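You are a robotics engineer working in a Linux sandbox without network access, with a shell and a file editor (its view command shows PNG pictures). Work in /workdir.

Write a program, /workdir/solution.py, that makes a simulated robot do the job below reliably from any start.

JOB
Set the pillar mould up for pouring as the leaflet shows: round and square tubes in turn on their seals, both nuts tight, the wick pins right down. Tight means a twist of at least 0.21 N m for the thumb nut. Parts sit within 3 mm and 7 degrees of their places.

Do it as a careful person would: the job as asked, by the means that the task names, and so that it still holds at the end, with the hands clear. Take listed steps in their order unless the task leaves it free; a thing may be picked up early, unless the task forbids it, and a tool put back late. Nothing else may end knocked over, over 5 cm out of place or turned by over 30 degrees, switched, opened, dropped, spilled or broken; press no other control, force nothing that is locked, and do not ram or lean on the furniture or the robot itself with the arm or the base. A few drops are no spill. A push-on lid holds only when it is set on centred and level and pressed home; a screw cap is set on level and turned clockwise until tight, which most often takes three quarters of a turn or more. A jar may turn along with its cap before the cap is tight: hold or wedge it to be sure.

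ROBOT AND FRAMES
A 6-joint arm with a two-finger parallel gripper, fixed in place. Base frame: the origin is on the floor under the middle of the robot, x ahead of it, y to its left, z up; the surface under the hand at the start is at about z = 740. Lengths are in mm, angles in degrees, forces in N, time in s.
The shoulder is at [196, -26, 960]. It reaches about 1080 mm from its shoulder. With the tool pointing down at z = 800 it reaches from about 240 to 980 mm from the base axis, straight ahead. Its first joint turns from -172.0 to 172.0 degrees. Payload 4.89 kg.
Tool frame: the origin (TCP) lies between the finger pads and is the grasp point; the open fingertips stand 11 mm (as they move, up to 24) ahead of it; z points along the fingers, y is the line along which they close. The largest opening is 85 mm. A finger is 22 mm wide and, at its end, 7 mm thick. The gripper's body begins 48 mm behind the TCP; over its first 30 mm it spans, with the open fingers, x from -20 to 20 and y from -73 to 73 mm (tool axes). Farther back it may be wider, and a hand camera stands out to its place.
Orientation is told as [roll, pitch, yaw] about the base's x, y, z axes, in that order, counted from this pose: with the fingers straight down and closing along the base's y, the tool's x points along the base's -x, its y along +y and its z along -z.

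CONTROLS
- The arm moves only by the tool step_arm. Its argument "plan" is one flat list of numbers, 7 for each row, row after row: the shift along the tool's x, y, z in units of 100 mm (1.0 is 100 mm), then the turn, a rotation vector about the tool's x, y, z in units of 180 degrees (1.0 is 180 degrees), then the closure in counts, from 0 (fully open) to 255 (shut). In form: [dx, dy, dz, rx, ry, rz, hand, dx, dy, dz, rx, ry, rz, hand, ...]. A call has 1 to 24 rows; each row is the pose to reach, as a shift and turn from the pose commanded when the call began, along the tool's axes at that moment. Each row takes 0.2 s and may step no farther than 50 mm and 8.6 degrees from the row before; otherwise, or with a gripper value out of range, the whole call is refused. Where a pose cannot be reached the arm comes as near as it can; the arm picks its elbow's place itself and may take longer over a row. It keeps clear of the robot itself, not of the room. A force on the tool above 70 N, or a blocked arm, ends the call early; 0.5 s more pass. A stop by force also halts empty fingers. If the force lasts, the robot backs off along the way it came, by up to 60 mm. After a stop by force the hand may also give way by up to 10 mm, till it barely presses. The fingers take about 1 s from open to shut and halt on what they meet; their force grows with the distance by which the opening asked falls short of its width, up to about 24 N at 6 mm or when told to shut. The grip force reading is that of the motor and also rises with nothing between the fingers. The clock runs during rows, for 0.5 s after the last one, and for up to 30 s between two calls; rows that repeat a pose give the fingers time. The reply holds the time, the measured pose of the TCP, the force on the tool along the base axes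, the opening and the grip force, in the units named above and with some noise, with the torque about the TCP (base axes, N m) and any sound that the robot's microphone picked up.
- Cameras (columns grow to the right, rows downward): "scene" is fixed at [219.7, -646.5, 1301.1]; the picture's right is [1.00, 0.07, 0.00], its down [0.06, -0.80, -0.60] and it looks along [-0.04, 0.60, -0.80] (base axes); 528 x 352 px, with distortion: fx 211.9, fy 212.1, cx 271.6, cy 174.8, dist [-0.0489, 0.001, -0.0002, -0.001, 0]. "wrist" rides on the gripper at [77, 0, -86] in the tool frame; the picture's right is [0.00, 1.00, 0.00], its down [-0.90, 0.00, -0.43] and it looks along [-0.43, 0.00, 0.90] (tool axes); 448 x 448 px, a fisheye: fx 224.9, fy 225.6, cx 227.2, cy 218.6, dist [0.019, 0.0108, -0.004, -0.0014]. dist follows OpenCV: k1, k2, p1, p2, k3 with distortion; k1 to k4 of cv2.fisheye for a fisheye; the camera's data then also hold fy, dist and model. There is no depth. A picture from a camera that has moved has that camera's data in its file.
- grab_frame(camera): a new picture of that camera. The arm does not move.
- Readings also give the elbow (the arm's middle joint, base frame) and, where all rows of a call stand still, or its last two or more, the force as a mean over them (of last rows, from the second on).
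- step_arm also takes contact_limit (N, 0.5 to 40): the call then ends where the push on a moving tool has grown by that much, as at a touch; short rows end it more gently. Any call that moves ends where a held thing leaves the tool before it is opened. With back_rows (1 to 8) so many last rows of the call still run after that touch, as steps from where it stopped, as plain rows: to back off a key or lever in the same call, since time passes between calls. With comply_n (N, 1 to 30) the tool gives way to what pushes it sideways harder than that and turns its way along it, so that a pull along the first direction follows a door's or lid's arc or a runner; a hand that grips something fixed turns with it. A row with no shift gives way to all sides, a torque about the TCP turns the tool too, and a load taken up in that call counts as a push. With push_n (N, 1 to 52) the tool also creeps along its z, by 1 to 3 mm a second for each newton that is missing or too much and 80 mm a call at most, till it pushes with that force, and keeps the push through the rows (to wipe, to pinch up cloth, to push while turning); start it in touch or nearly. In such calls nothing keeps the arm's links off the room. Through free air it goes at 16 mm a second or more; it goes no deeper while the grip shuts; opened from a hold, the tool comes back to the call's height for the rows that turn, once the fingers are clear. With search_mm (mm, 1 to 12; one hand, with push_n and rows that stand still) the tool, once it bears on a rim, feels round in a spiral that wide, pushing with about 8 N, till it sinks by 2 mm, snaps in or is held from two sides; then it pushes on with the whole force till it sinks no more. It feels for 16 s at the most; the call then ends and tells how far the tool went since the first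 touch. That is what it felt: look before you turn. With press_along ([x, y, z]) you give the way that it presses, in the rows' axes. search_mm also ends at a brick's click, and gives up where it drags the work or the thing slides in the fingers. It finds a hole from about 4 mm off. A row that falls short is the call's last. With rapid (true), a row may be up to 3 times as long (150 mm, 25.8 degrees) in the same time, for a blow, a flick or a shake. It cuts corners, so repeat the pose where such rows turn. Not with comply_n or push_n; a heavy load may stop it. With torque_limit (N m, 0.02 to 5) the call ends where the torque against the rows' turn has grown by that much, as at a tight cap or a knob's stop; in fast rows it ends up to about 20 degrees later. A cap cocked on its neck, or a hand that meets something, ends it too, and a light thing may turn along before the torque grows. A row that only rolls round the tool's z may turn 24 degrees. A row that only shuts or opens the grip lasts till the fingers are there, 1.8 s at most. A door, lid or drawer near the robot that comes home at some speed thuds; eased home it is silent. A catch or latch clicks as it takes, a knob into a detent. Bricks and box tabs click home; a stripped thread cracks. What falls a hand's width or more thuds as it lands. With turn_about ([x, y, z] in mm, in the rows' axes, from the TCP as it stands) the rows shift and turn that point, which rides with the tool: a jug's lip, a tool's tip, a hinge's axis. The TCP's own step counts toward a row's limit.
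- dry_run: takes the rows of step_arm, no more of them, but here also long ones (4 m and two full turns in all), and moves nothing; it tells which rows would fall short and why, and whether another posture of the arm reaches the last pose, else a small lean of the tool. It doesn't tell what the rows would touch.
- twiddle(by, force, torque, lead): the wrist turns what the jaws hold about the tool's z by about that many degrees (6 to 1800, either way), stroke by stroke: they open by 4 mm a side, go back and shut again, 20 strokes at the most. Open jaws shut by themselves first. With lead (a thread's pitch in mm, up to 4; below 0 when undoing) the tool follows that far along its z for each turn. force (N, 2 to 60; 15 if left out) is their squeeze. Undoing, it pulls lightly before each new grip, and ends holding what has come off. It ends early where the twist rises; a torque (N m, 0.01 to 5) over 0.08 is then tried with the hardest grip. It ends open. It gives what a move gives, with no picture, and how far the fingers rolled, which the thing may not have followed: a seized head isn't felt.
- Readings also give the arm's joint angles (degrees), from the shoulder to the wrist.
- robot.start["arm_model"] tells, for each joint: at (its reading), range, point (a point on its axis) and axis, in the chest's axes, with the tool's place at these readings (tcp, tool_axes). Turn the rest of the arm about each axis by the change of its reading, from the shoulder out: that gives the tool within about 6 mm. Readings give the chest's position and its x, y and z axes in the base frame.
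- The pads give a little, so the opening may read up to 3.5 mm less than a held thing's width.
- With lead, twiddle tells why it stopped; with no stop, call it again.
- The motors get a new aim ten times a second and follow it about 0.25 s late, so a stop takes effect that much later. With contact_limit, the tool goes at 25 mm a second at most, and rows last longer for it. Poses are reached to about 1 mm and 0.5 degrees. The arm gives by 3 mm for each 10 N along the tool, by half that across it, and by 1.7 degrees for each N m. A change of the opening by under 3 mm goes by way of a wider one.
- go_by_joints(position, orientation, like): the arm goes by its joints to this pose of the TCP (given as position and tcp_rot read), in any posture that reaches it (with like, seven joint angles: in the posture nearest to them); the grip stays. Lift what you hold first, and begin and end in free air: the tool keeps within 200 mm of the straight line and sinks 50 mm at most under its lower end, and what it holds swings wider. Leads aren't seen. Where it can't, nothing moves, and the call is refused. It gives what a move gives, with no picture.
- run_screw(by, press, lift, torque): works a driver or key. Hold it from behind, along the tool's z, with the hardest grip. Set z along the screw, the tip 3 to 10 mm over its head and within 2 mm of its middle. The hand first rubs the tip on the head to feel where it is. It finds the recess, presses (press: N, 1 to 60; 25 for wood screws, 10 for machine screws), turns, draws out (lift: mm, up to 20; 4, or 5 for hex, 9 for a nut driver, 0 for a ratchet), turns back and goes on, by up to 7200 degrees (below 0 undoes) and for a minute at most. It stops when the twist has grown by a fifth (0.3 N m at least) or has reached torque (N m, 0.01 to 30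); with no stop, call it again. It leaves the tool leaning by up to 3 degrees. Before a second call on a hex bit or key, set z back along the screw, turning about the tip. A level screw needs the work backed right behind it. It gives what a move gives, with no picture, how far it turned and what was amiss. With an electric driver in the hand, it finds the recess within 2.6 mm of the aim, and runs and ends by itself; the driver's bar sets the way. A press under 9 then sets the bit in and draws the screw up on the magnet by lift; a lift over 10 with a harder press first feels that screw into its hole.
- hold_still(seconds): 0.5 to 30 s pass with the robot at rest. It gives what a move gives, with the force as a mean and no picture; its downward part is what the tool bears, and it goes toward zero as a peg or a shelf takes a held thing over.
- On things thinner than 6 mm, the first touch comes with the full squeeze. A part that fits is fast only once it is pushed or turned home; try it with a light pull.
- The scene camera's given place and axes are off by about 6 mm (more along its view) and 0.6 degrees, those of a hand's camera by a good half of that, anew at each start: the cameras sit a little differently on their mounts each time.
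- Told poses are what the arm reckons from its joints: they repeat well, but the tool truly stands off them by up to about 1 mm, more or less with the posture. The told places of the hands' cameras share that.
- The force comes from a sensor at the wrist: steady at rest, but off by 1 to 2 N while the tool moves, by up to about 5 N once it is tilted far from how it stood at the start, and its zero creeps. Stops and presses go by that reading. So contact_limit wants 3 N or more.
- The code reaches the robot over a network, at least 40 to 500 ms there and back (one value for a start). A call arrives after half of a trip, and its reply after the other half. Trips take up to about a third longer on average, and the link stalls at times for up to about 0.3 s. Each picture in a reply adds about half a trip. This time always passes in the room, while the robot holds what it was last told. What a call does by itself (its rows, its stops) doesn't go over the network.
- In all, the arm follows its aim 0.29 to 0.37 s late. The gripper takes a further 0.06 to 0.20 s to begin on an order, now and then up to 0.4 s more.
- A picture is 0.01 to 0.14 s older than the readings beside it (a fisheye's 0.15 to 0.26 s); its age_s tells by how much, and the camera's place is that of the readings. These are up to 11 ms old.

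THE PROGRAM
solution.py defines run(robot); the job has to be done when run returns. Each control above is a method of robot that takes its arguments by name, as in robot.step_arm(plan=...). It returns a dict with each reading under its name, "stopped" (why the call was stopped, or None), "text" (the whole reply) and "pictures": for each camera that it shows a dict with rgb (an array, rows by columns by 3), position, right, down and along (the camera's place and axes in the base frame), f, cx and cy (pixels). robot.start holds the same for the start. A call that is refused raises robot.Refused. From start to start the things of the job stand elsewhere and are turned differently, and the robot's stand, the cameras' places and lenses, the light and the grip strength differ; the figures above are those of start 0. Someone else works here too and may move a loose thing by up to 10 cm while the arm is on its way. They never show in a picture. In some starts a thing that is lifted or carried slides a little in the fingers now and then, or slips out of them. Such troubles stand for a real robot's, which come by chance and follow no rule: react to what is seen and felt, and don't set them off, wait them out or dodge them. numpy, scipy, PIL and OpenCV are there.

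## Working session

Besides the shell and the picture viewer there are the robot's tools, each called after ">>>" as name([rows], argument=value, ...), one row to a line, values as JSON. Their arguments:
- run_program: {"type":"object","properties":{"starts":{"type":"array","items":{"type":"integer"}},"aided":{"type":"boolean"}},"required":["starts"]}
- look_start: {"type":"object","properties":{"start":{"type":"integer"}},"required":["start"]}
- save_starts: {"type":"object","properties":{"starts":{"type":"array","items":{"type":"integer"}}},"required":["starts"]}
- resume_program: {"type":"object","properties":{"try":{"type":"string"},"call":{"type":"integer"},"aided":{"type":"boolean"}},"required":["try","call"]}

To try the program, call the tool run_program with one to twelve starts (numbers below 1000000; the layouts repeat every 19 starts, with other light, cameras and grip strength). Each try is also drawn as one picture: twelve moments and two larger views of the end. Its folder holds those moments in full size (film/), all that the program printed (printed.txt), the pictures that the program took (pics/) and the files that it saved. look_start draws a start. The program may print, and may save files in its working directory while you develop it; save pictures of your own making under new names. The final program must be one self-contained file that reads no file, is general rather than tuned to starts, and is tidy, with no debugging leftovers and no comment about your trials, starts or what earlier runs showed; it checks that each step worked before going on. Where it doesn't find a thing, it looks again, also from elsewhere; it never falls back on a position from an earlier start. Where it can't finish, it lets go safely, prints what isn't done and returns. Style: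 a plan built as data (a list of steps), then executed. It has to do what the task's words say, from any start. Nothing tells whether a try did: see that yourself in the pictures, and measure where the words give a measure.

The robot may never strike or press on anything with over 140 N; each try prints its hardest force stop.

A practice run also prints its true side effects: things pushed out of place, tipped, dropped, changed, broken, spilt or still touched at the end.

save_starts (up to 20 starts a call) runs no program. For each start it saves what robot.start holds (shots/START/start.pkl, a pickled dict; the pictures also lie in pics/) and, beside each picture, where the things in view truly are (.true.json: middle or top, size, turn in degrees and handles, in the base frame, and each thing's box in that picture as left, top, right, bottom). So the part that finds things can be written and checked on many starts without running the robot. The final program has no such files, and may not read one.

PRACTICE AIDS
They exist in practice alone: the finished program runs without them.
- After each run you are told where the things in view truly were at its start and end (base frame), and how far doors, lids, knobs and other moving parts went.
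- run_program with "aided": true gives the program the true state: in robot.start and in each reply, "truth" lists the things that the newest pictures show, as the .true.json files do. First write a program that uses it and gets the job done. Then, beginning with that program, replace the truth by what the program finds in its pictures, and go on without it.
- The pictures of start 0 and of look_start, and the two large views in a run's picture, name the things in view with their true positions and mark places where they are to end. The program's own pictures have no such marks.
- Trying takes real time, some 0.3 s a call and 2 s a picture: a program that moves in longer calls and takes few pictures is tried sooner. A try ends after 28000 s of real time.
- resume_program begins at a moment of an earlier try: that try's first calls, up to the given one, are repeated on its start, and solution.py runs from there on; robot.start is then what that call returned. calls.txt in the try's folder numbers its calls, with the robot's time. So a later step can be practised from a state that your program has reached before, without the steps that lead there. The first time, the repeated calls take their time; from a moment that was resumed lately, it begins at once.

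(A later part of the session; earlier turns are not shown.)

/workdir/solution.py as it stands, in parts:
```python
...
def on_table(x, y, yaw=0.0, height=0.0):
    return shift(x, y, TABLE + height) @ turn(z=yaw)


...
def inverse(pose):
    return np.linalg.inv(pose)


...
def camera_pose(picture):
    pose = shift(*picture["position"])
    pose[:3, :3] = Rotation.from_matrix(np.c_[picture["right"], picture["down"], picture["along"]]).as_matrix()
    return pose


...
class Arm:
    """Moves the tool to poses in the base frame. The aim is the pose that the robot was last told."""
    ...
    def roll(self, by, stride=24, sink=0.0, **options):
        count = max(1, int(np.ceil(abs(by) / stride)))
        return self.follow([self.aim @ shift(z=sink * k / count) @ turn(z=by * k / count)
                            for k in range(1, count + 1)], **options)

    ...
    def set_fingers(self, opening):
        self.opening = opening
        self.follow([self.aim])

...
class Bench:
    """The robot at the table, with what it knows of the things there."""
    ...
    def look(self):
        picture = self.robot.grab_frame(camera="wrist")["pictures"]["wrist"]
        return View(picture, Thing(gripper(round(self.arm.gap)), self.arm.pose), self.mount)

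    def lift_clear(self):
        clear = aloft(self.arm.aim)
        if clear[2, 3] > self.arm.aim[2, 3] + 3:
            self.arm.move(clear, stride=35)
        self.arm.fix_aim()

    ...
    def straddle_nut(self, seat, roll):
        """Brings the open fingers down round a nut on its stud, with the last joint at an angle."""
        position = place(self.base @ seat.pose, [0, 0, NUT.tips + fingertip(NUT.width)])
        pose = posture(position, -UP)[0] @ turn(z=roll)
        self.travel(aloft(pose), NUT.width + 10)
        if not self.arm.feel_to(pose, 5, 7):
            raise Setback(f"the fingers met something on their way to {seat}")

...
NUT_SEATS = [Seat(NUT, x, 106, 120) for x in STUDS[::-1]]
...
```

View /workdir/v/end028.png

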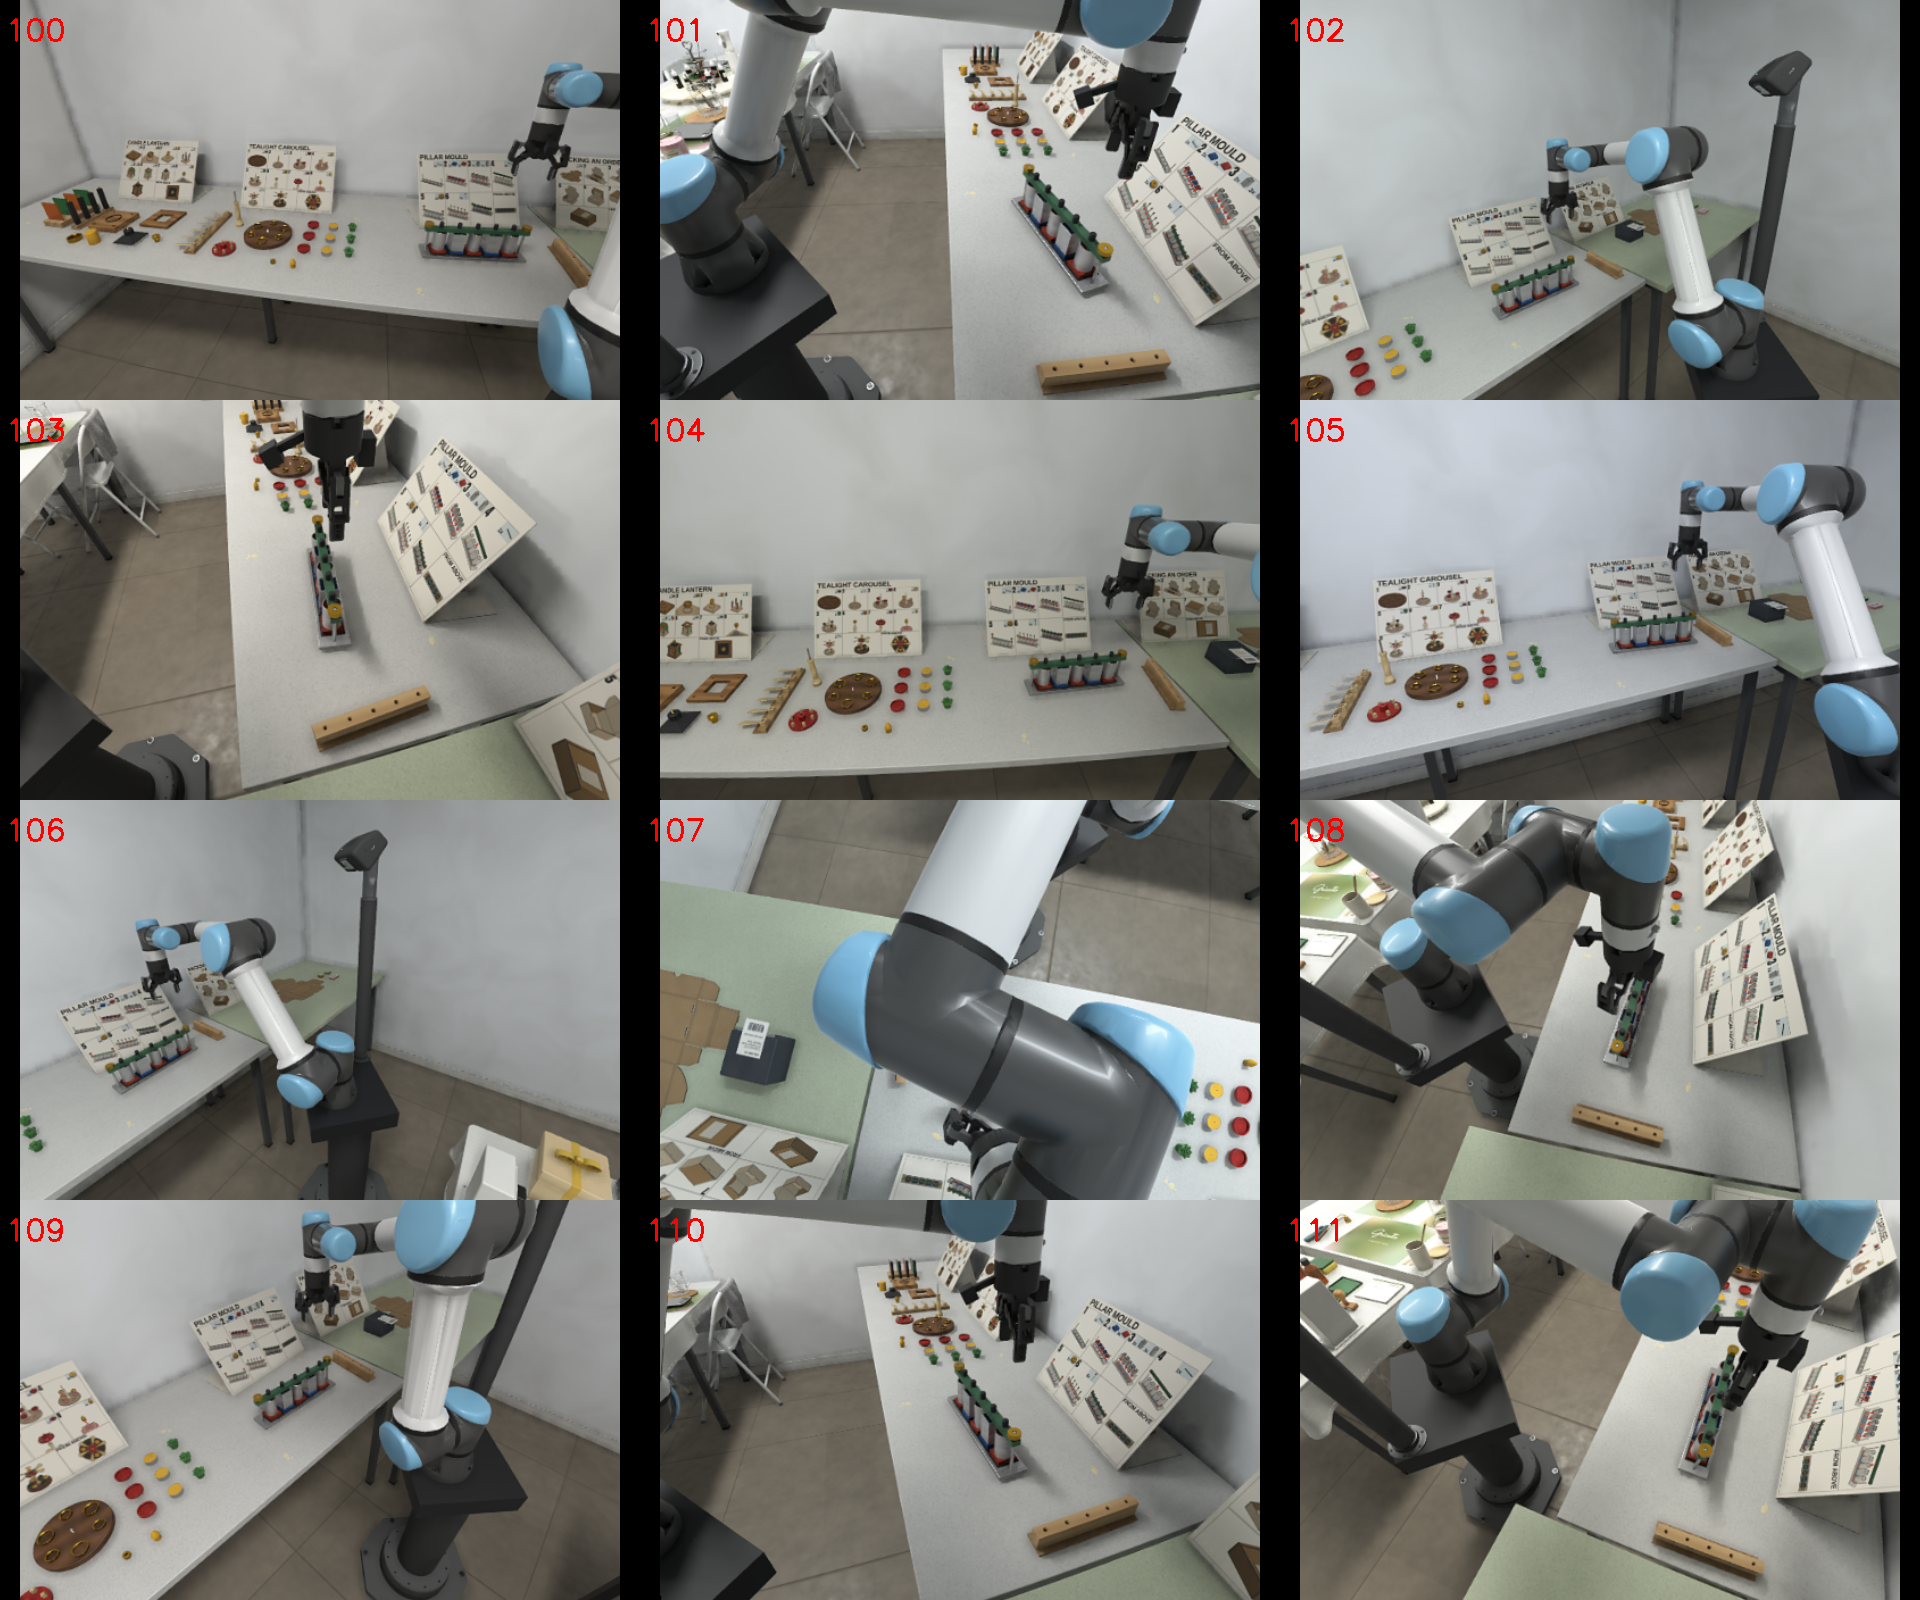

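```bash
cd /workdir && grep -B1 twiddle runs/028_start103/calls.txt | paste -sd' ' | sed 's/--/\n/g'; grep -h -i "twid\|screw\|torque" runs/02[345]_*/log.txt | cut -c1-220 | grep -v "rose to the torque" | head -30; python3 - <<'E'
import glob,cv2,numpy as np
ims=[]
for s in (107,108,103):
    fs=sorted(glob.glob(f'/workdir/runs/028_start{s}/pics/*_wrist.png'))
    for f in (fs[-22],fs[-1]):
        im=cv2.resize(cv2.imread(f),None,fx=1.4,fy=1.4,interpolation=cv2.INTER_CUBIC); cv2.putText(im,str(s),(5,40),0,1,(0,0,255),2); ims.append(im)
cv2.imwrite('/workdir/v/end028b.png',np.vstack([np.hstack(ims[i::2]) for i in range(2)]))
E
```

```text
317 622.0 s step_arm 318 684.6 s twiddle 
 323 696.0 s step_arm 324 763.1 s twiddle 
 328 770.3 s step_arm 329 801.5 s twiddle 
 333 809.5 s step_arm 334 871.7 s twiddle 
 339 882.5 s step_arm 340 945.8 s twiddle 
 345 956.6 s step_arm 346 1016.6 s twiddle 
 351 1027.4 s step_arm 352 1074.6 s twiddle 
 356 1081.2 s step_arm 357 1093.9 s twiddle
 493.5     #274 {'torque_limit': 0.13} [831.0, -197.7, 880.2] F [0.6, 0.8, 0.8] T [-0.16, 0.1, 0.0] gap 28.5 j6 155.9 
 502.8     #278 {'torque_limit': 0.13} [830.9, -197.4, 879.2] F [0.5, 1.5, 1.0] T [-0.23, 0.08, 0.01] gap 29.6 j6 155.8 
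 512.2     #282 {'torque_limit': 0.13} [831.1, -197.7, 878.2] F [0.6, 1.6, 0.7] T [-0.25, 0.08, -0.01] gap 29.1 j6 155.9 
 521.3     #286 {'torque_limit': 0.13} [831.1, -197.6, 876.9] F [0.8, 1.1, 1.6] T [-0.21, 0.1, 0.01] gap 28.5 j6 155.8 
 530.4     #290 {'torque_limit': 0.13} [831.0, -197.8, 875.7] F [0.3, 1.0, 1.1] T [-0.16, 0.05, -0.01] gap 29.6 j6 155.7 
 539.9     #294 {'torque_limit': 0.13} [831.0, -197.7, 874.6] F [0.9, 0.9, 1.3] T [-0.21, 0.13, 0.0] gap 29.1 j6 155.9 
 557.3     #301 {'torque_limit': 0.13} [613.9, -422.3, 880.0] F [0.4, 1.1, 0.9] T [-0.18, 0.08, 0.0] gap 29.6 j6 156.0 
 566.8     #305 {'torque_limit': 0.13} [613.7, -422.2, 878.9] F [0.4, 1.3, 0.8] T [-0.18, 0.1, -0.01] gap 28.5 j6 156.0 
 576.3     #309 {'torque_limit': 0.13} [613.9, -422.3, 878.1] F [0.6, 0.8, 1.1] T [-0.13, 0.13, 0.0] gap 29.6 j6 155.9 
 586.0     #313 {'torque_limit': 0.13} [613.7, -422.1, 877.0] F [-0.2, 0.7, 1.1] T [-0.1, 0.01, 0.0] gap 29.1 j6 155.8 
 596.0     #317 {'torque_limit': 0.13} [614.4, -422.4, 875.8] F [1.0, 0.3, 0.3] T [-0.13, 0.18, 0.01] gap 28.5 j6 155.8 
 605.3     #321 {'torque_limit': 0.13} [613.8, -422.2, 874.8] F [1.1, 0.3, 0.9] T [-0.16, 0.13, 0.01] gap 29.1 j6 156.1 
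 646.0     #285 {'torque_limit': 0.13} [743.5, -343.0, 880.5] F [0.5, -0.1, 0.7] T [-0.02, 0.01, 0.02] gap 29.2 j6 156.0 
 657.0     #289 {'torque_limit': 0.13} [743.5, -343.2, 879.3] F [0.0, -0.5, 0.4] T [0.03, -0.01, 0.0] gap 28.3 j6 155.9 
 667.9     #293 {'torque_limit': 0.13} [743.5, -342.9, 878.3] F [0.6, 0.0, 1.0] T [-0.08, -0.02, 0.0] gap 29.6 j6 156.0 
 679.3     #297 {'torque_limit': 0.13} [743.5, -342.9, 876.8] F [0.1, 0.4, -0.5] T [-0.09, 0.0, -0.01] gap 29.2 j6 155.9 
 690.1     #301 {'torque_limit': 0.13} [743.7, -343.0, 875.7] F [-0.1, 0.5, 0.5] T [-0.1, -0.04, -0.01] gap 29.2 j6 155.9 
 701.8     #305 {'torque_limit': 0.13} [743.7, -342.9, 874.8] F [0.4, 0.4, -0.3] T [-0.1, 0.04, -0.01] gap 29.6 j6 155.9 
 721.7     #312 {'torque_limit': 0.13} [534.4, -574.7, 879.9] F [-0.6, 1.5, 0.3] T [-0.15, -0.05, 0.0] gap 29.6 j6 155.9 
 732.6     #316 {'torque_limit': 0.13} [534.5, -574.8, 879.2] F [-0.6, 0.9, 0.2] T [-0.08, -0.09, 0.01] gap 28.8 j6 156.1 
 743.6     #320 {'torque_limit': 0.13} [534.5, -574.8, 878.2] F [0.1, 0.5, 0.2] T [-0.1, 0.04, 0.0] gap 29.2 j6 156.0 
 755.1     #324 {'torque_limit': 0.13} [535.0, -575.0, 876.7] F [0.0, 0.7, 0.3] T [-0.16, 0.0, -0.01] gap 29.2 j6 155.7 
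 765.8     #328 {'torque_limit': 0.13} [534.7, -575.0, 876.0] F [-0.4, 0.3, 0.3] T [-0.09, -0.06, -0.01] gap 28.3 j6 156.1 
 776.5     #332 {'torque_limit': 0.13} [534.9, -574.9, 874.7] F [-0.7, -0.3, 0.2] T [-0.1, -0.06, -0.01] gap 29.6 j6 155.7 
 438.8     #255 {'torque_limit': 0.13} [702.0, -286.6, 880.5] F [-1.0, 0.1, 0.6] T [-0.01, -0.15, 0.04] gap 29.2 j6 156.2 
 447.7     #259 {'torque_limit': 0.13} [702.1, -286.9, 879.2] F [-0.6, -0.1, 0.2] T [-0.06, -0.11, 0.04] gap 29.2 j6 156.2 
 456.6     #263 {'torque_limit': 0.13} [701.8, -286.7, 877.9] F [-0.8, -0.3, 0.0] T [0.07, -0.09, 0.05] gap 29.6 j6 156.3 
 465.4     #267 {'torque_limit': 0.13} [701.8, -286.7, 877.5] F [-0.7, 0.7, 0.7] T [-0.07, -0.07, 0.04] gap 28.9 j6 156.1 
 474.7     #271 {'torque_limit': 0.13} [701.7, -286.5, 876.1] F [-0.7, 0.1, -0.2] T [0.03, -0.08, 0.04] gap 29.6 j6 156.0 
 483.8     #275 {'torque_limit': 0.13} [701.7, -286.8, 874.7] F [-0.2, 1.1, 0.0] T [-0.13, -0.04, 0.01] gap 29.2 j6 155.9 
```

View /workdir/v/end028b.png

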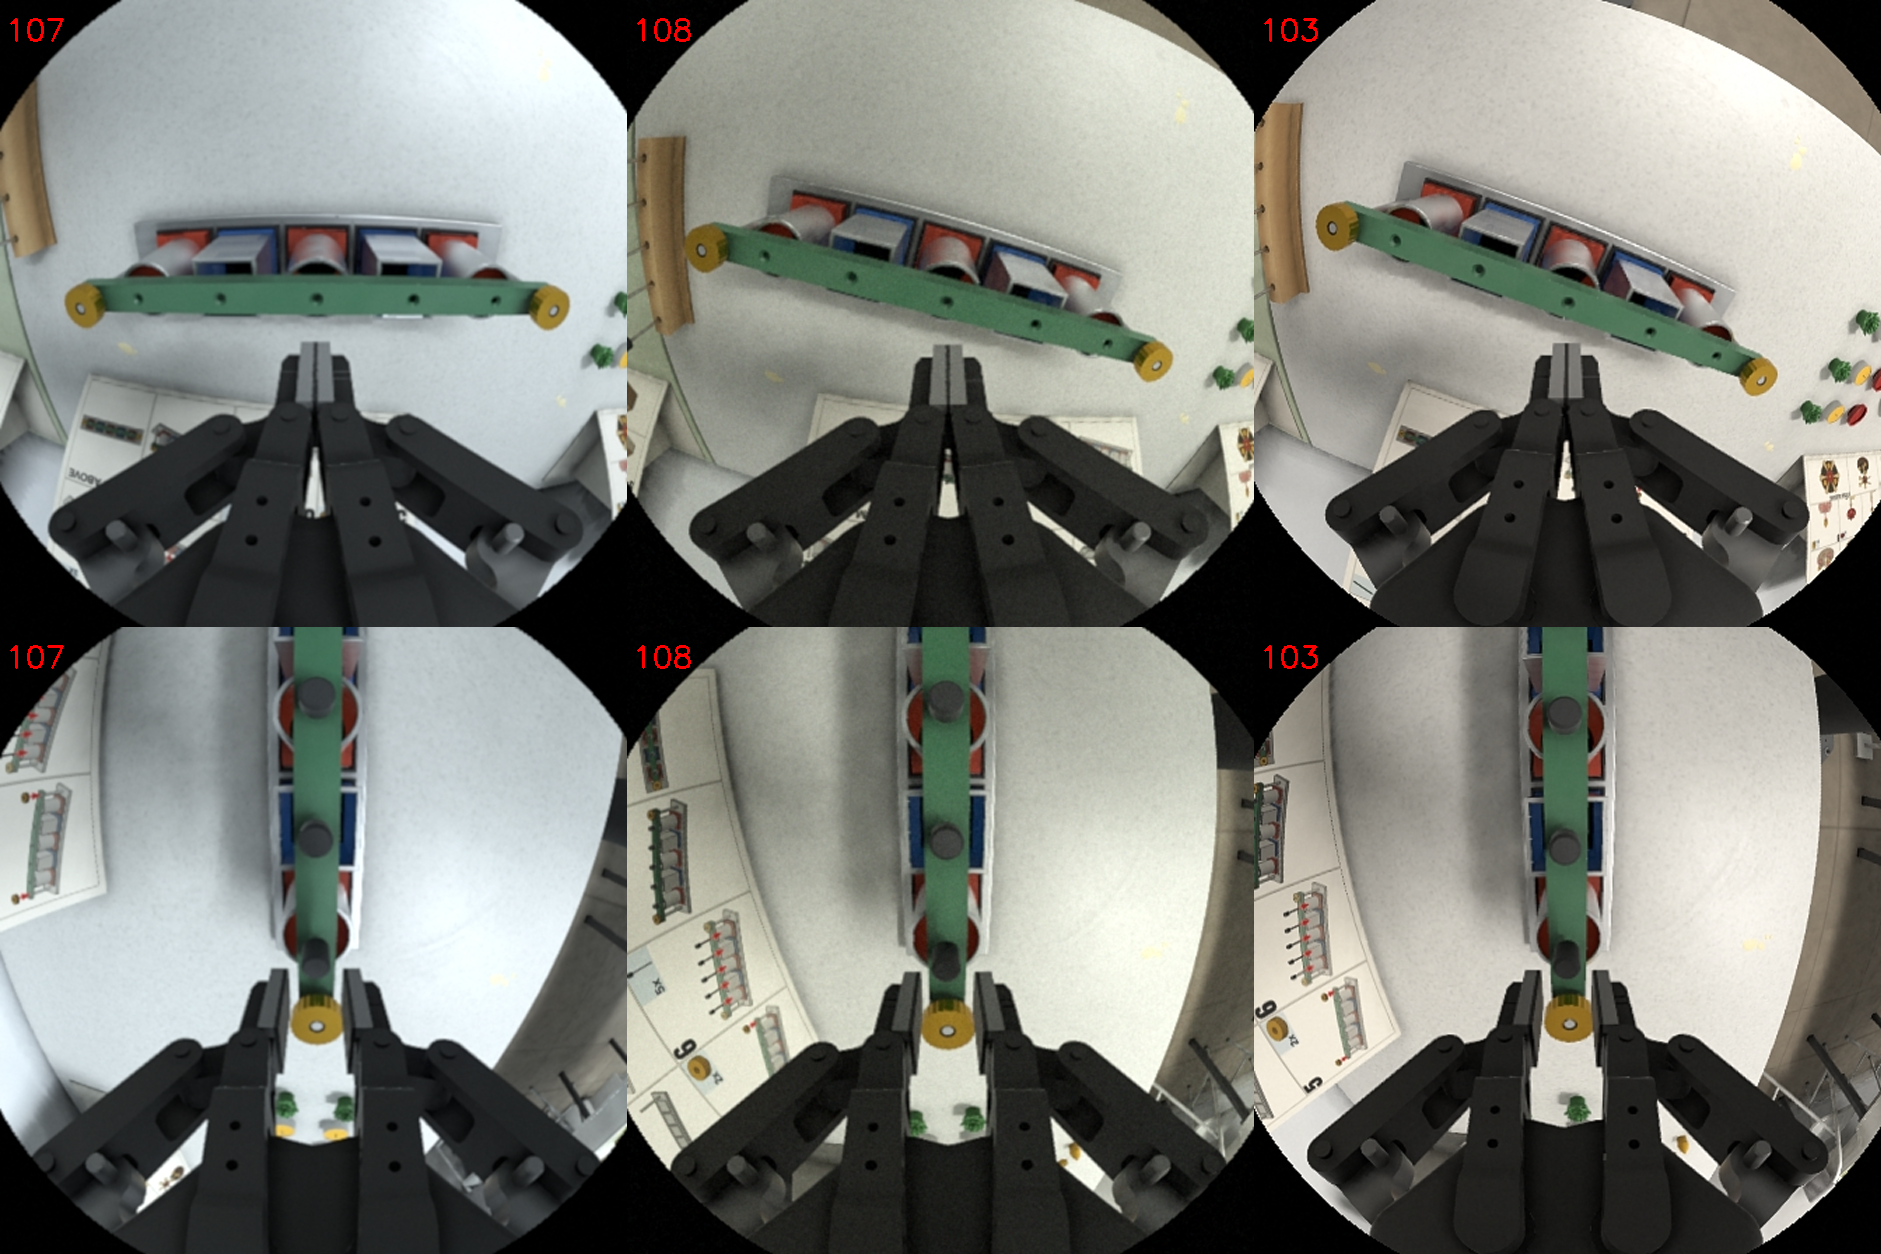

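```bash
cd /workdir && cp solution.py /workdir/dev/final_028.py && grep -i "rose to\|rolled" runs/02[345]_*/log.txt | cut -c6-260 | grep -v "rose to the torque" | head -20; echo; grep -i "rose to" runs/025_start52/log.txt | cut -c1-300; cat src/z_dev.py | grep -n -i "screw" ; ls dev
```

```text
023_start40/log.txt: 692.6     #337 {} [614.4, -422.2, 873.4] F [-0.1, 1.0, 0.9] T [-0.15, -0.02, -0.06] gap 44.0 j6 150.4 fingers rolled: 751.0 | strokes: 7
024_start46/log.txt: 768.4     #319 {} [537.8, -475.1, 873.3] F [0.1, 1.0, 0.0] T [-0.15, 0.01, 0.0] gap 44.4 j6 173.8 fingers rolled: 750.0 | strokes: 9
024_start51/log.txt: 597.0     #309 {} [366.3, -459.9, 873.4] F [0.1, 0.1, -0.4] T [0.0, 0.01, -0.01] gap 45.2 j6 148.1 fingers rolled: 930.0 | strokes: 6
024_start51/log.txt: 669.7     #315 {} [365.8, -459.1, 872.7] F [0.3, 0.0, 0.2] T [-0.01, 0.05, -0.03] gap 43.9 j6 148.1 fingers rolled: 930.0 | strokes: 6
024_start51/log.txt: 745.8     #321 {} [363.8, -459.0, 872.7] F [0.2, 0.4, 0.0] T [-0.05, 0.02, -0.02] gap 43.9 j6 91.5 fingers rolled: 697.0 | strokes: 10
024_start51/log.txt: 855.5     #331 {} [614.3, -271.1, 873.0] F [-0.1, 0.0, 0.1] T [-0.03, -0.01, -0.02] gap 43.9 j6 149.4 fingers rolled: 930.0 | strokes: 7
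024_start51/log.txt: 933.9     #337 {} [614.3, -270.7, 873.6] F [-0.1, -0.4, 0.1] T [0.05, -0.01, -0.03] gap 43.9 j6 30.6 fingers rolled: 628.0 | strokes: 7
024_start51/log.txt:1079.9     #352 {} [615.4, -270.8, 873.4] F [-0.1, -0.4, 0.3] T [0.04, -0.01, -0.03] gap 43.9 j6 151.4 fingers rolled: 751.0 | strokes: 6
024_start51/log.txt:1151.9     #358 {} [615.6, -270.6, 873.2] F [-0.1, -0.2, 0.2] T [0.01, 0.01, -0.01] gap 43.9 j6 152.1 fingers rolled: 931.0 | strokes: 8
025_start52/log.txt: 627.2     #311 {} [589.8, -230.1, 875.7] F [0.1, 0.4, -1.0] T [-0.03, 0.01, 0.02] gap 44.4 j6 148.7 fingers rolled: 930.0 | strokes: 6
025_start52/log.txt: 700.5     #317 {} [590.4, -229.9, 873.6] F [0.3, 0.6, -0.9] T [-0.07, 0.03, 0.02] gap 44.0 j6 84.1 fingers rolled: 745.0 | strokes: 6
025_start58/log.txt: 644.3     #311 {} [776.8, -310.1, 873.4] F [0.0, 0.6, 0.3] T [-0.08, 0.0, 0.0] gap 44.1 j6 149.0 fingers rolled: 930.0 | strokes: 6
025_start58/log.txt: 720.5     #317 {} [776.1, -310.0, 873.7] F [0.0, 0.0, -0.3] T [0.01, -0.01, 0.0] gap 43.1 j6 153.8 fingers rolled: 750.0 | strokes: 9

 556.7     #301 {} [590.7, -230.7, 873.1] F [0.8, 0.3, -0.5] T [-0.01, 0.09, 0.02] gap 44.0 j6 55.0 fingers rolled: 336.0 | strokes: 4 | stopped: the twist at the wrist rose to the torque asked for
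 591.4     #306 {} [362.7, -443.7, 873.6] F [0.5, 0.1, -0.9] T [0.01, 0.08, 0.02] gap 44.0 j6 35.9 fingers rolled: 269.0 | strokes: 4 | stopped: the twist at the wrist rose to the torque asked for
 769.8     #322 {} [590.5, -230.1, 873.9] F [-0.1, -0.6, -0.7] T [0.1, -0.01, 0.03] gap 44.4 j6 -32.4 fingers rolled: 27.0 | strokes: 2 | stopped: the twist at the wrist rose to the torque asked for
 790.0     #327 {} [363.1, -442.5, 873.7] F [0.2, -0.6, -0.8] T [0.09, 0.04, 0.02] gap 44.4 j6 39.4 fingers rolled: 58.0 | strokes: 4 | stopped: the twist at the wrist rose to the torque asked for
build.py
cal.pkl
crop.py
ed.py
ev.sh
ev2.sh
final_028.py
fitbase.py
geo.py
lg.sh
lib0.py
m1.py
m2.py
miss.py
multi.py
nuts.py
ph.py
reg_fallen.py
show.py
sv.py
t.py
tf.py
x1.npy
x_drag.py
x_drop.py
x_lay.py
x_nut.py
x_probe.py
zoom.py
```

```bash
cd /workdir && tail -3 runs/028_start103/calls.txt && cp dev/final_028.py solution.py && cat >> solution.py <<'E'


def run(robot):
    b = Bench.__new__(Bench); b.robot = robot; b.arm = Arm(robot); b.held = None; b.loose = []; b.strayed = []
    b.mount = inverse(b.arm.pose) @ camera_pose(robot.grab_frame(camera="wrist")["pictures"]["wrist"])
    b.base = on_table(661.2, -378.9, 38.0)
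    for seat in NUT_SEATS:
        b.straddle_nut(seat, 0)
        b.arm.set_fingers(0)
        z0 = robot.hold_still(seconds=1)["ft_torque"][2]
        out = []
        for k in range(14):
            b.arm.roll(1.0)
            out.append(round(z0 - robot.hold_still(seconds=0.5)["ft_torque"][2], 2))
        print(seat, "grip", b.arm.reply["grasp_force"], "tightening twist per degree", out)
        b.arm.set_fingers(40)
        b.arm.set_fingers(0)
        z0 = robot.hold_still(seconds=1)["ft_torque"][2]
        out = []
        for k in range(14):
            b.arm.roll(-1.0)
            out.append(round(z0 - robot.hold_still(seconds=0.5)["ft_torque"][2], 2))
        print(seat, "undoing twist per degree", out)
        b.arm.set_fingers(40)
    b.lift_clear()
E
```

```text
472 1316.5 s step_arm
473 1317.6 s go_by_joints
474 1319.2 s step_arm
```

>>> resume_program(try="028_start103", call=474)

```text
start 103: the program ran to its end; ended at 1473 s after 132 calls; force stops 0; side effects: none; picture: runs/029_start103/film.png
truly, at the start (base frame, mm): mould base middle [661.0, -379.0, 800.0], turned -142.0 degrees; round mould seal middle [658.0, -168.0, 750.0], turned -136.0 degrees; round mould tube middle [755.0, -148.0, 772.0], turned -127.0 degrees; wick pin middle [363.0, -559.0, 799.0], turned -130.0 degrees; square mould seal middle [607.0, -244.0, 750.0], turned 159.0 degrees; square mould tube middle [818.0, -200.0, 772.0], turned -140.0 degrees; wick pin middle [395.0, -588.0, 799.0], turned -130.0 degrees; round mould seal middle [496.0, -367.0, 750.0], turned 3.0 degrees; round mould tube middle [908.0, -140.0, 772.0], turned 40.0 degrees; wick pin middle [431.0, -617.0, 799.0], turned -130.0 degrees; square mould seal middle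 [380.0, -449.0, 750.0], turned 35.0 degrees; square mould tube middle [1014.0, -286.0, 772.0], turned 81.0 degrees; wick pin middle [463.0, -646.0, 799.0], turned -130.0 degrees; round mould seal middle [520.0, -278.0, 750.0], turned 141.0 degrees; round mould tube middle [875.0, -259.0, 772.0], turned -113.0 degrees; wick pin middle [499.0, -674.0, 799.0], turned -130.0 degrees
truly, at the end (base frame, mm): mould base middle [661.0, -379.0, 800.0], turned -142.0 degrees; round mould seal middle [752.0, -307.0, 764.0], turned -142.0 degrees; round mould tube middle [661.0, -379.0, 799.0], turned -149.0 degrees; wick pin middle [752.0, -308.0, 811.0], turned -96.0 degrees; square mould seal middle [615.0, -415.0, 764.0], turned 128.0 degrees; square mould tube middle [615.0, -415.0, 799.0], turned -142.0 degrees; wick pin middle [707.0, -343.0, 811.0], turned -97.0 degrees; round mould seal middle [661.0, -379.0, 764.0], turned 38.0 degrees; round mould tube middle [753.0, -307.0, 799.0], turned 18.0 degrees; wick pin middle [616.0, -415.0, 811.0], turned -112.0 degrees; square mould seal middle [706.0, -343.0, 764.0], turned 38.0 degrees; square mould tube middle [707.0, -344.0, 799.0], turned 38.0 degrees; wick pin middle [570.0, -450.0, 811.0], turned -127.0 degrees; round mould seal middle [570.0, -451.0, 764.0], turned 128.0 degrees; round mould tube middle [569.0, -451.0, 799.0], turned -120.0 degrees; wick pin middle [662.0, -379.0, 811.0], turned -112.0 degrees
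the thumb nut +156 mm from the middle grip 21.9 tightening twist per degree [-0.12, -0.02, 0.01, -0.05, 0.05, 0.02, 0.05, 0.05, -0.05, 0.07, 0.06, 0.06, 0.06, 0.08]
the thumb nut +156 mm from the middle undoing twist per degree [0.07, 0.06, 0.01, 0.05, -0.01, 0.04, -0.02, 0.04, -0.03, -0.02, -0.05, -0.06, -0.06, -0.06]
the thumb nut -156 mm from the middle grip 21.7 tightening twist per degree [-0.16, -0.19, -0.22, -0.18, -0.17, -0.15, -0.16, -0.14, -0.1, -0.07, -0.06, -0.06, -0.07, -0.02]
the thumb nut -156 mm from the middle undoing twist per degree [-0.02, -0.02, 0.0, -0.01, 0.03, -0.01, 0.0, -0.03, -0.04, 0.0, -0.05, -0.04, 0.0, -0.08]
```

```bash
cd /workdir && cat dev/x_nut.py | head -40; cp dev/final_028.py solution.py && cat >> solution.py <<'E'


def run(robot):
    b = Bench.__new__(Bench); b.robot = robot; b.arm = Arm(robot); b.held = None; b.loose = []; b.strayed = []
    b.mount = inverse(b.arm.pose) @ camera_pose(robot.grab_frame(camera="wrist")["pictures"]["wrist"])
    b.base = on_table(661.2, -378.9, 38.0)
    for seat in NUT_SEATS:
        for way in (1, -1, -1):
            b.straddle_nut(seat, -60 * way)
            z0 = robot.hold_still(seconds=1)["ft_torque"][2]
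            b.look()
            b.arm.set_fingers(0)
            out = []
            for k in range(12):
                b.arm.roll(10.0 * way)
                out.append((round(b.arm.reply["ft_torque"][2] - z0, 2), b.arm.gap))
            print(seat, way, out)
            b.arm.set_fingers(40)
    b.lift_clear()
E
```

```text
def experiment(robot):
    b = Bench(robot); arm = b.arm
    def probe(n):
        idle = arm.twist; arm.set_fingers(0); out = ['idle %.2f shut %.2f gap %.1f:' % (idle, arm.twist, arm.gap)]
        for _ in range(n):
            arm.roll(4); out.append('%.2f/%.1f' % (arm.twist, arm.gap))
        arm.set_fingers(39); log('PROBE', ' '.join(out))
    for seat in NUT_SEATS[::-1]:
        b.straddle_nut(seat, -60)
        probe(10)
        for _ in range(2):
            arm.reply = robot.twiddle(by=1200, force=24, torque=0.27, lead=1.25); log('TW', arm.reply['text'][-400:].replace('\n', ' | '), arm.reply['stopped'])
        arm.aim = arm.pose; arm.aim_known = False; arm.opening = 39
        b.straddle_nut(seat, -60)
        probe(16)
    for seat in PIN_SEATS:
        try: b.install(seat)
        except Setback as e: print(e); b.stand_clear()
```

>>> resume_program(try="028_start103", call=474)

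```text
start 103: the program ran to its end; ended at 1455 s after 116 calls; force stops 0; side effects: none; picture: runs/030_start103/film.png
truly, at the start (base frame, mm): mould base middle [661.0, -379.0, 800.0], turned -142.0 degrees; round mould seal middle [658.0, -168.0, 750.0], turned -136.0 degrees; round mould tube middle [755.0, -148.0, 772.0], turned -127.0 degrees; wick pin middle [363.0, -559.0, 799.0], turned -130.0 degrees; square mould seal middle [607.0, -244.0, 750.0], turned 159.0 degrees; square mould tube middle [818.0, -200.0, 772.0], turned -140.0 degrees; wick pin middle [395.0, -588.0, 799.0], turned -130.0 degrees; round mould seal middle [496.0, -367.0, 750.0], turned 3.0 degrees; round mould tube middle [908.0, -140.0, 772.0], turned 40.0 degrees; wick pin middle [431.0, -617.0, 799.0], turned -130.0 degrees; square mould seal middle [380.0, -449.0, 750.0], turned 35.0 degrees; square mould tube middle [1014.0, -286.0, 772.0], turned 81.0 degrees; wick pin middle [463.0, -646.0, 799.0], turned -130.0 degrees; round mould seal middle [520.0, -278.0, 750.0], turned 141.0 degrees; round mould tube middle [875.0, -259.0, 772.0], turned -113.0 degrees; wick pin middle [499.0, -674.0, 799.0], turned -130.0 degrees
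truly, at the end (base frame, mm): mould base middle [661.0, -379.0, 800.0], turned -142.0 degrees; round mould tube middle [661.0, -379.0, 799.0], turned -149.0 degrees; wick pin middle [753.0, -307.0, 811.0], turned -97.0 degrees; square mould seal middle [615.0, -415.0, 764.0], turned 128.0 degrees; square mould tube middle [615.0, -415.0, 799.0], turned -142.0 degrees; wick pin middle [707.0, -344.0, 811.0], turned -97.0 degrees; round mould seal middle [661.0, -379.0, 764.0], turned 38.0 degrees; square mould seal middle [706.0, -343.0, 764.0], turned 38.0 degrees; wick pin middle [570.0, -451.0, 812.0], turned -127.0 degrees; round mould seal middle [570.0, -451.0, 764.0], turned 128.0 degrees; round mould tube middle [570.0, -451.0, 799.0], turned -120.0 degrees; wick pin middle [662.0, -379.0, 812.0], turned -112.0 degrees; clamp bar middle [661.0, -379.0, 839.0], turned -142.0 degrees; thumb nut middle [784.0, -282.0, 853.0], turned -40.0 degrees; thumb nut middle [538.0, -475.0, 854.0], turned -101.0 degrees; pin holder middle [430.0, -617.0, 760.0], turned -40.0 degrees
the thumb nut +156 mm from the middle 1 [(0.21, 29.7), (0.09, 29.2), (0.35, 28.8), (0.22, 29.7), (0.1, 29.2), (0.34, 28.8), (0.2, 29.7), (0.09, 29.2), (0.34, 28.8), (0.2, 29.7), (0.09, 29.2), (0.35, 28.8)]
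the thumb nut +156 mm from the middle -1 [(-0.35, 29.2), (-0.2, 29.7), (-0.05, 29.2), (-0.34, 29.2), (-0.21, 29.7), (-0.06, 29.2), (-0.35, 29.2), (-0.21, 29.7), (-0.07, 29.2), (-0.37, 28.8), (-0.22, 29.7), (-0.11, 29.2)]
the thumb nut +156 mm from the middle -1 [(-0.32, 28.8), (-0.19, 29.7), (-0.07, 29.2), (-0.33, 28.8), (-0.2, 29.7), (-0.08, 29.2), (-0.34, 28.8), (-0.19, 29.7), (-0.09, 29.2), (-0.33, 28.8), (-0.21, 29.7), (-0.09, 29.2)]
the thumb nut -156 mm from the middle 1 [(0.28, 29.7), (0.16, 29.2), (0.27, 28.3), (0.25, 29.7), (0.16, 29.7), (0.28, 28.3), (0.27, 29.7), (0.15, 29.2), (0.29, 28.3), (0.28, 29.7), (0.16, 29.2), (0.29, 28.3)]
the thumb nut -156 mm from the middle -1 [(-0.2, 28.3), (-0.12, 28.3), (-0.1, 28.3), (-0.12, 28.3), (-0.12, 28.3), (-0.09, 28.3), (-0.07, 28.3), (-0.1, 28.3), (-0.06, 28.3), (-0.07, 28.3), (-0.07, 28.3), (-0.05, 28.3)]
the thumb nut -156 mm from the middle -1 [(-0.05, 28.3), (-0.05, 28.3), (-0.07, 28.3), (-0.06, 28.3), (-0.07, 28.3), (-0.05, 28.3), (-0.06, 28.3), (-0.06, 28.3), (-0.07, 28.3), (-0.06, 28.3), (-0.05, 28.3), (-0.05, 28.3)]
```

```bash
cd /workdir && python3 dev/build.py final && cmp solution.py dev/final_028.py && echo same
```

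```text
1625 lines
same
```

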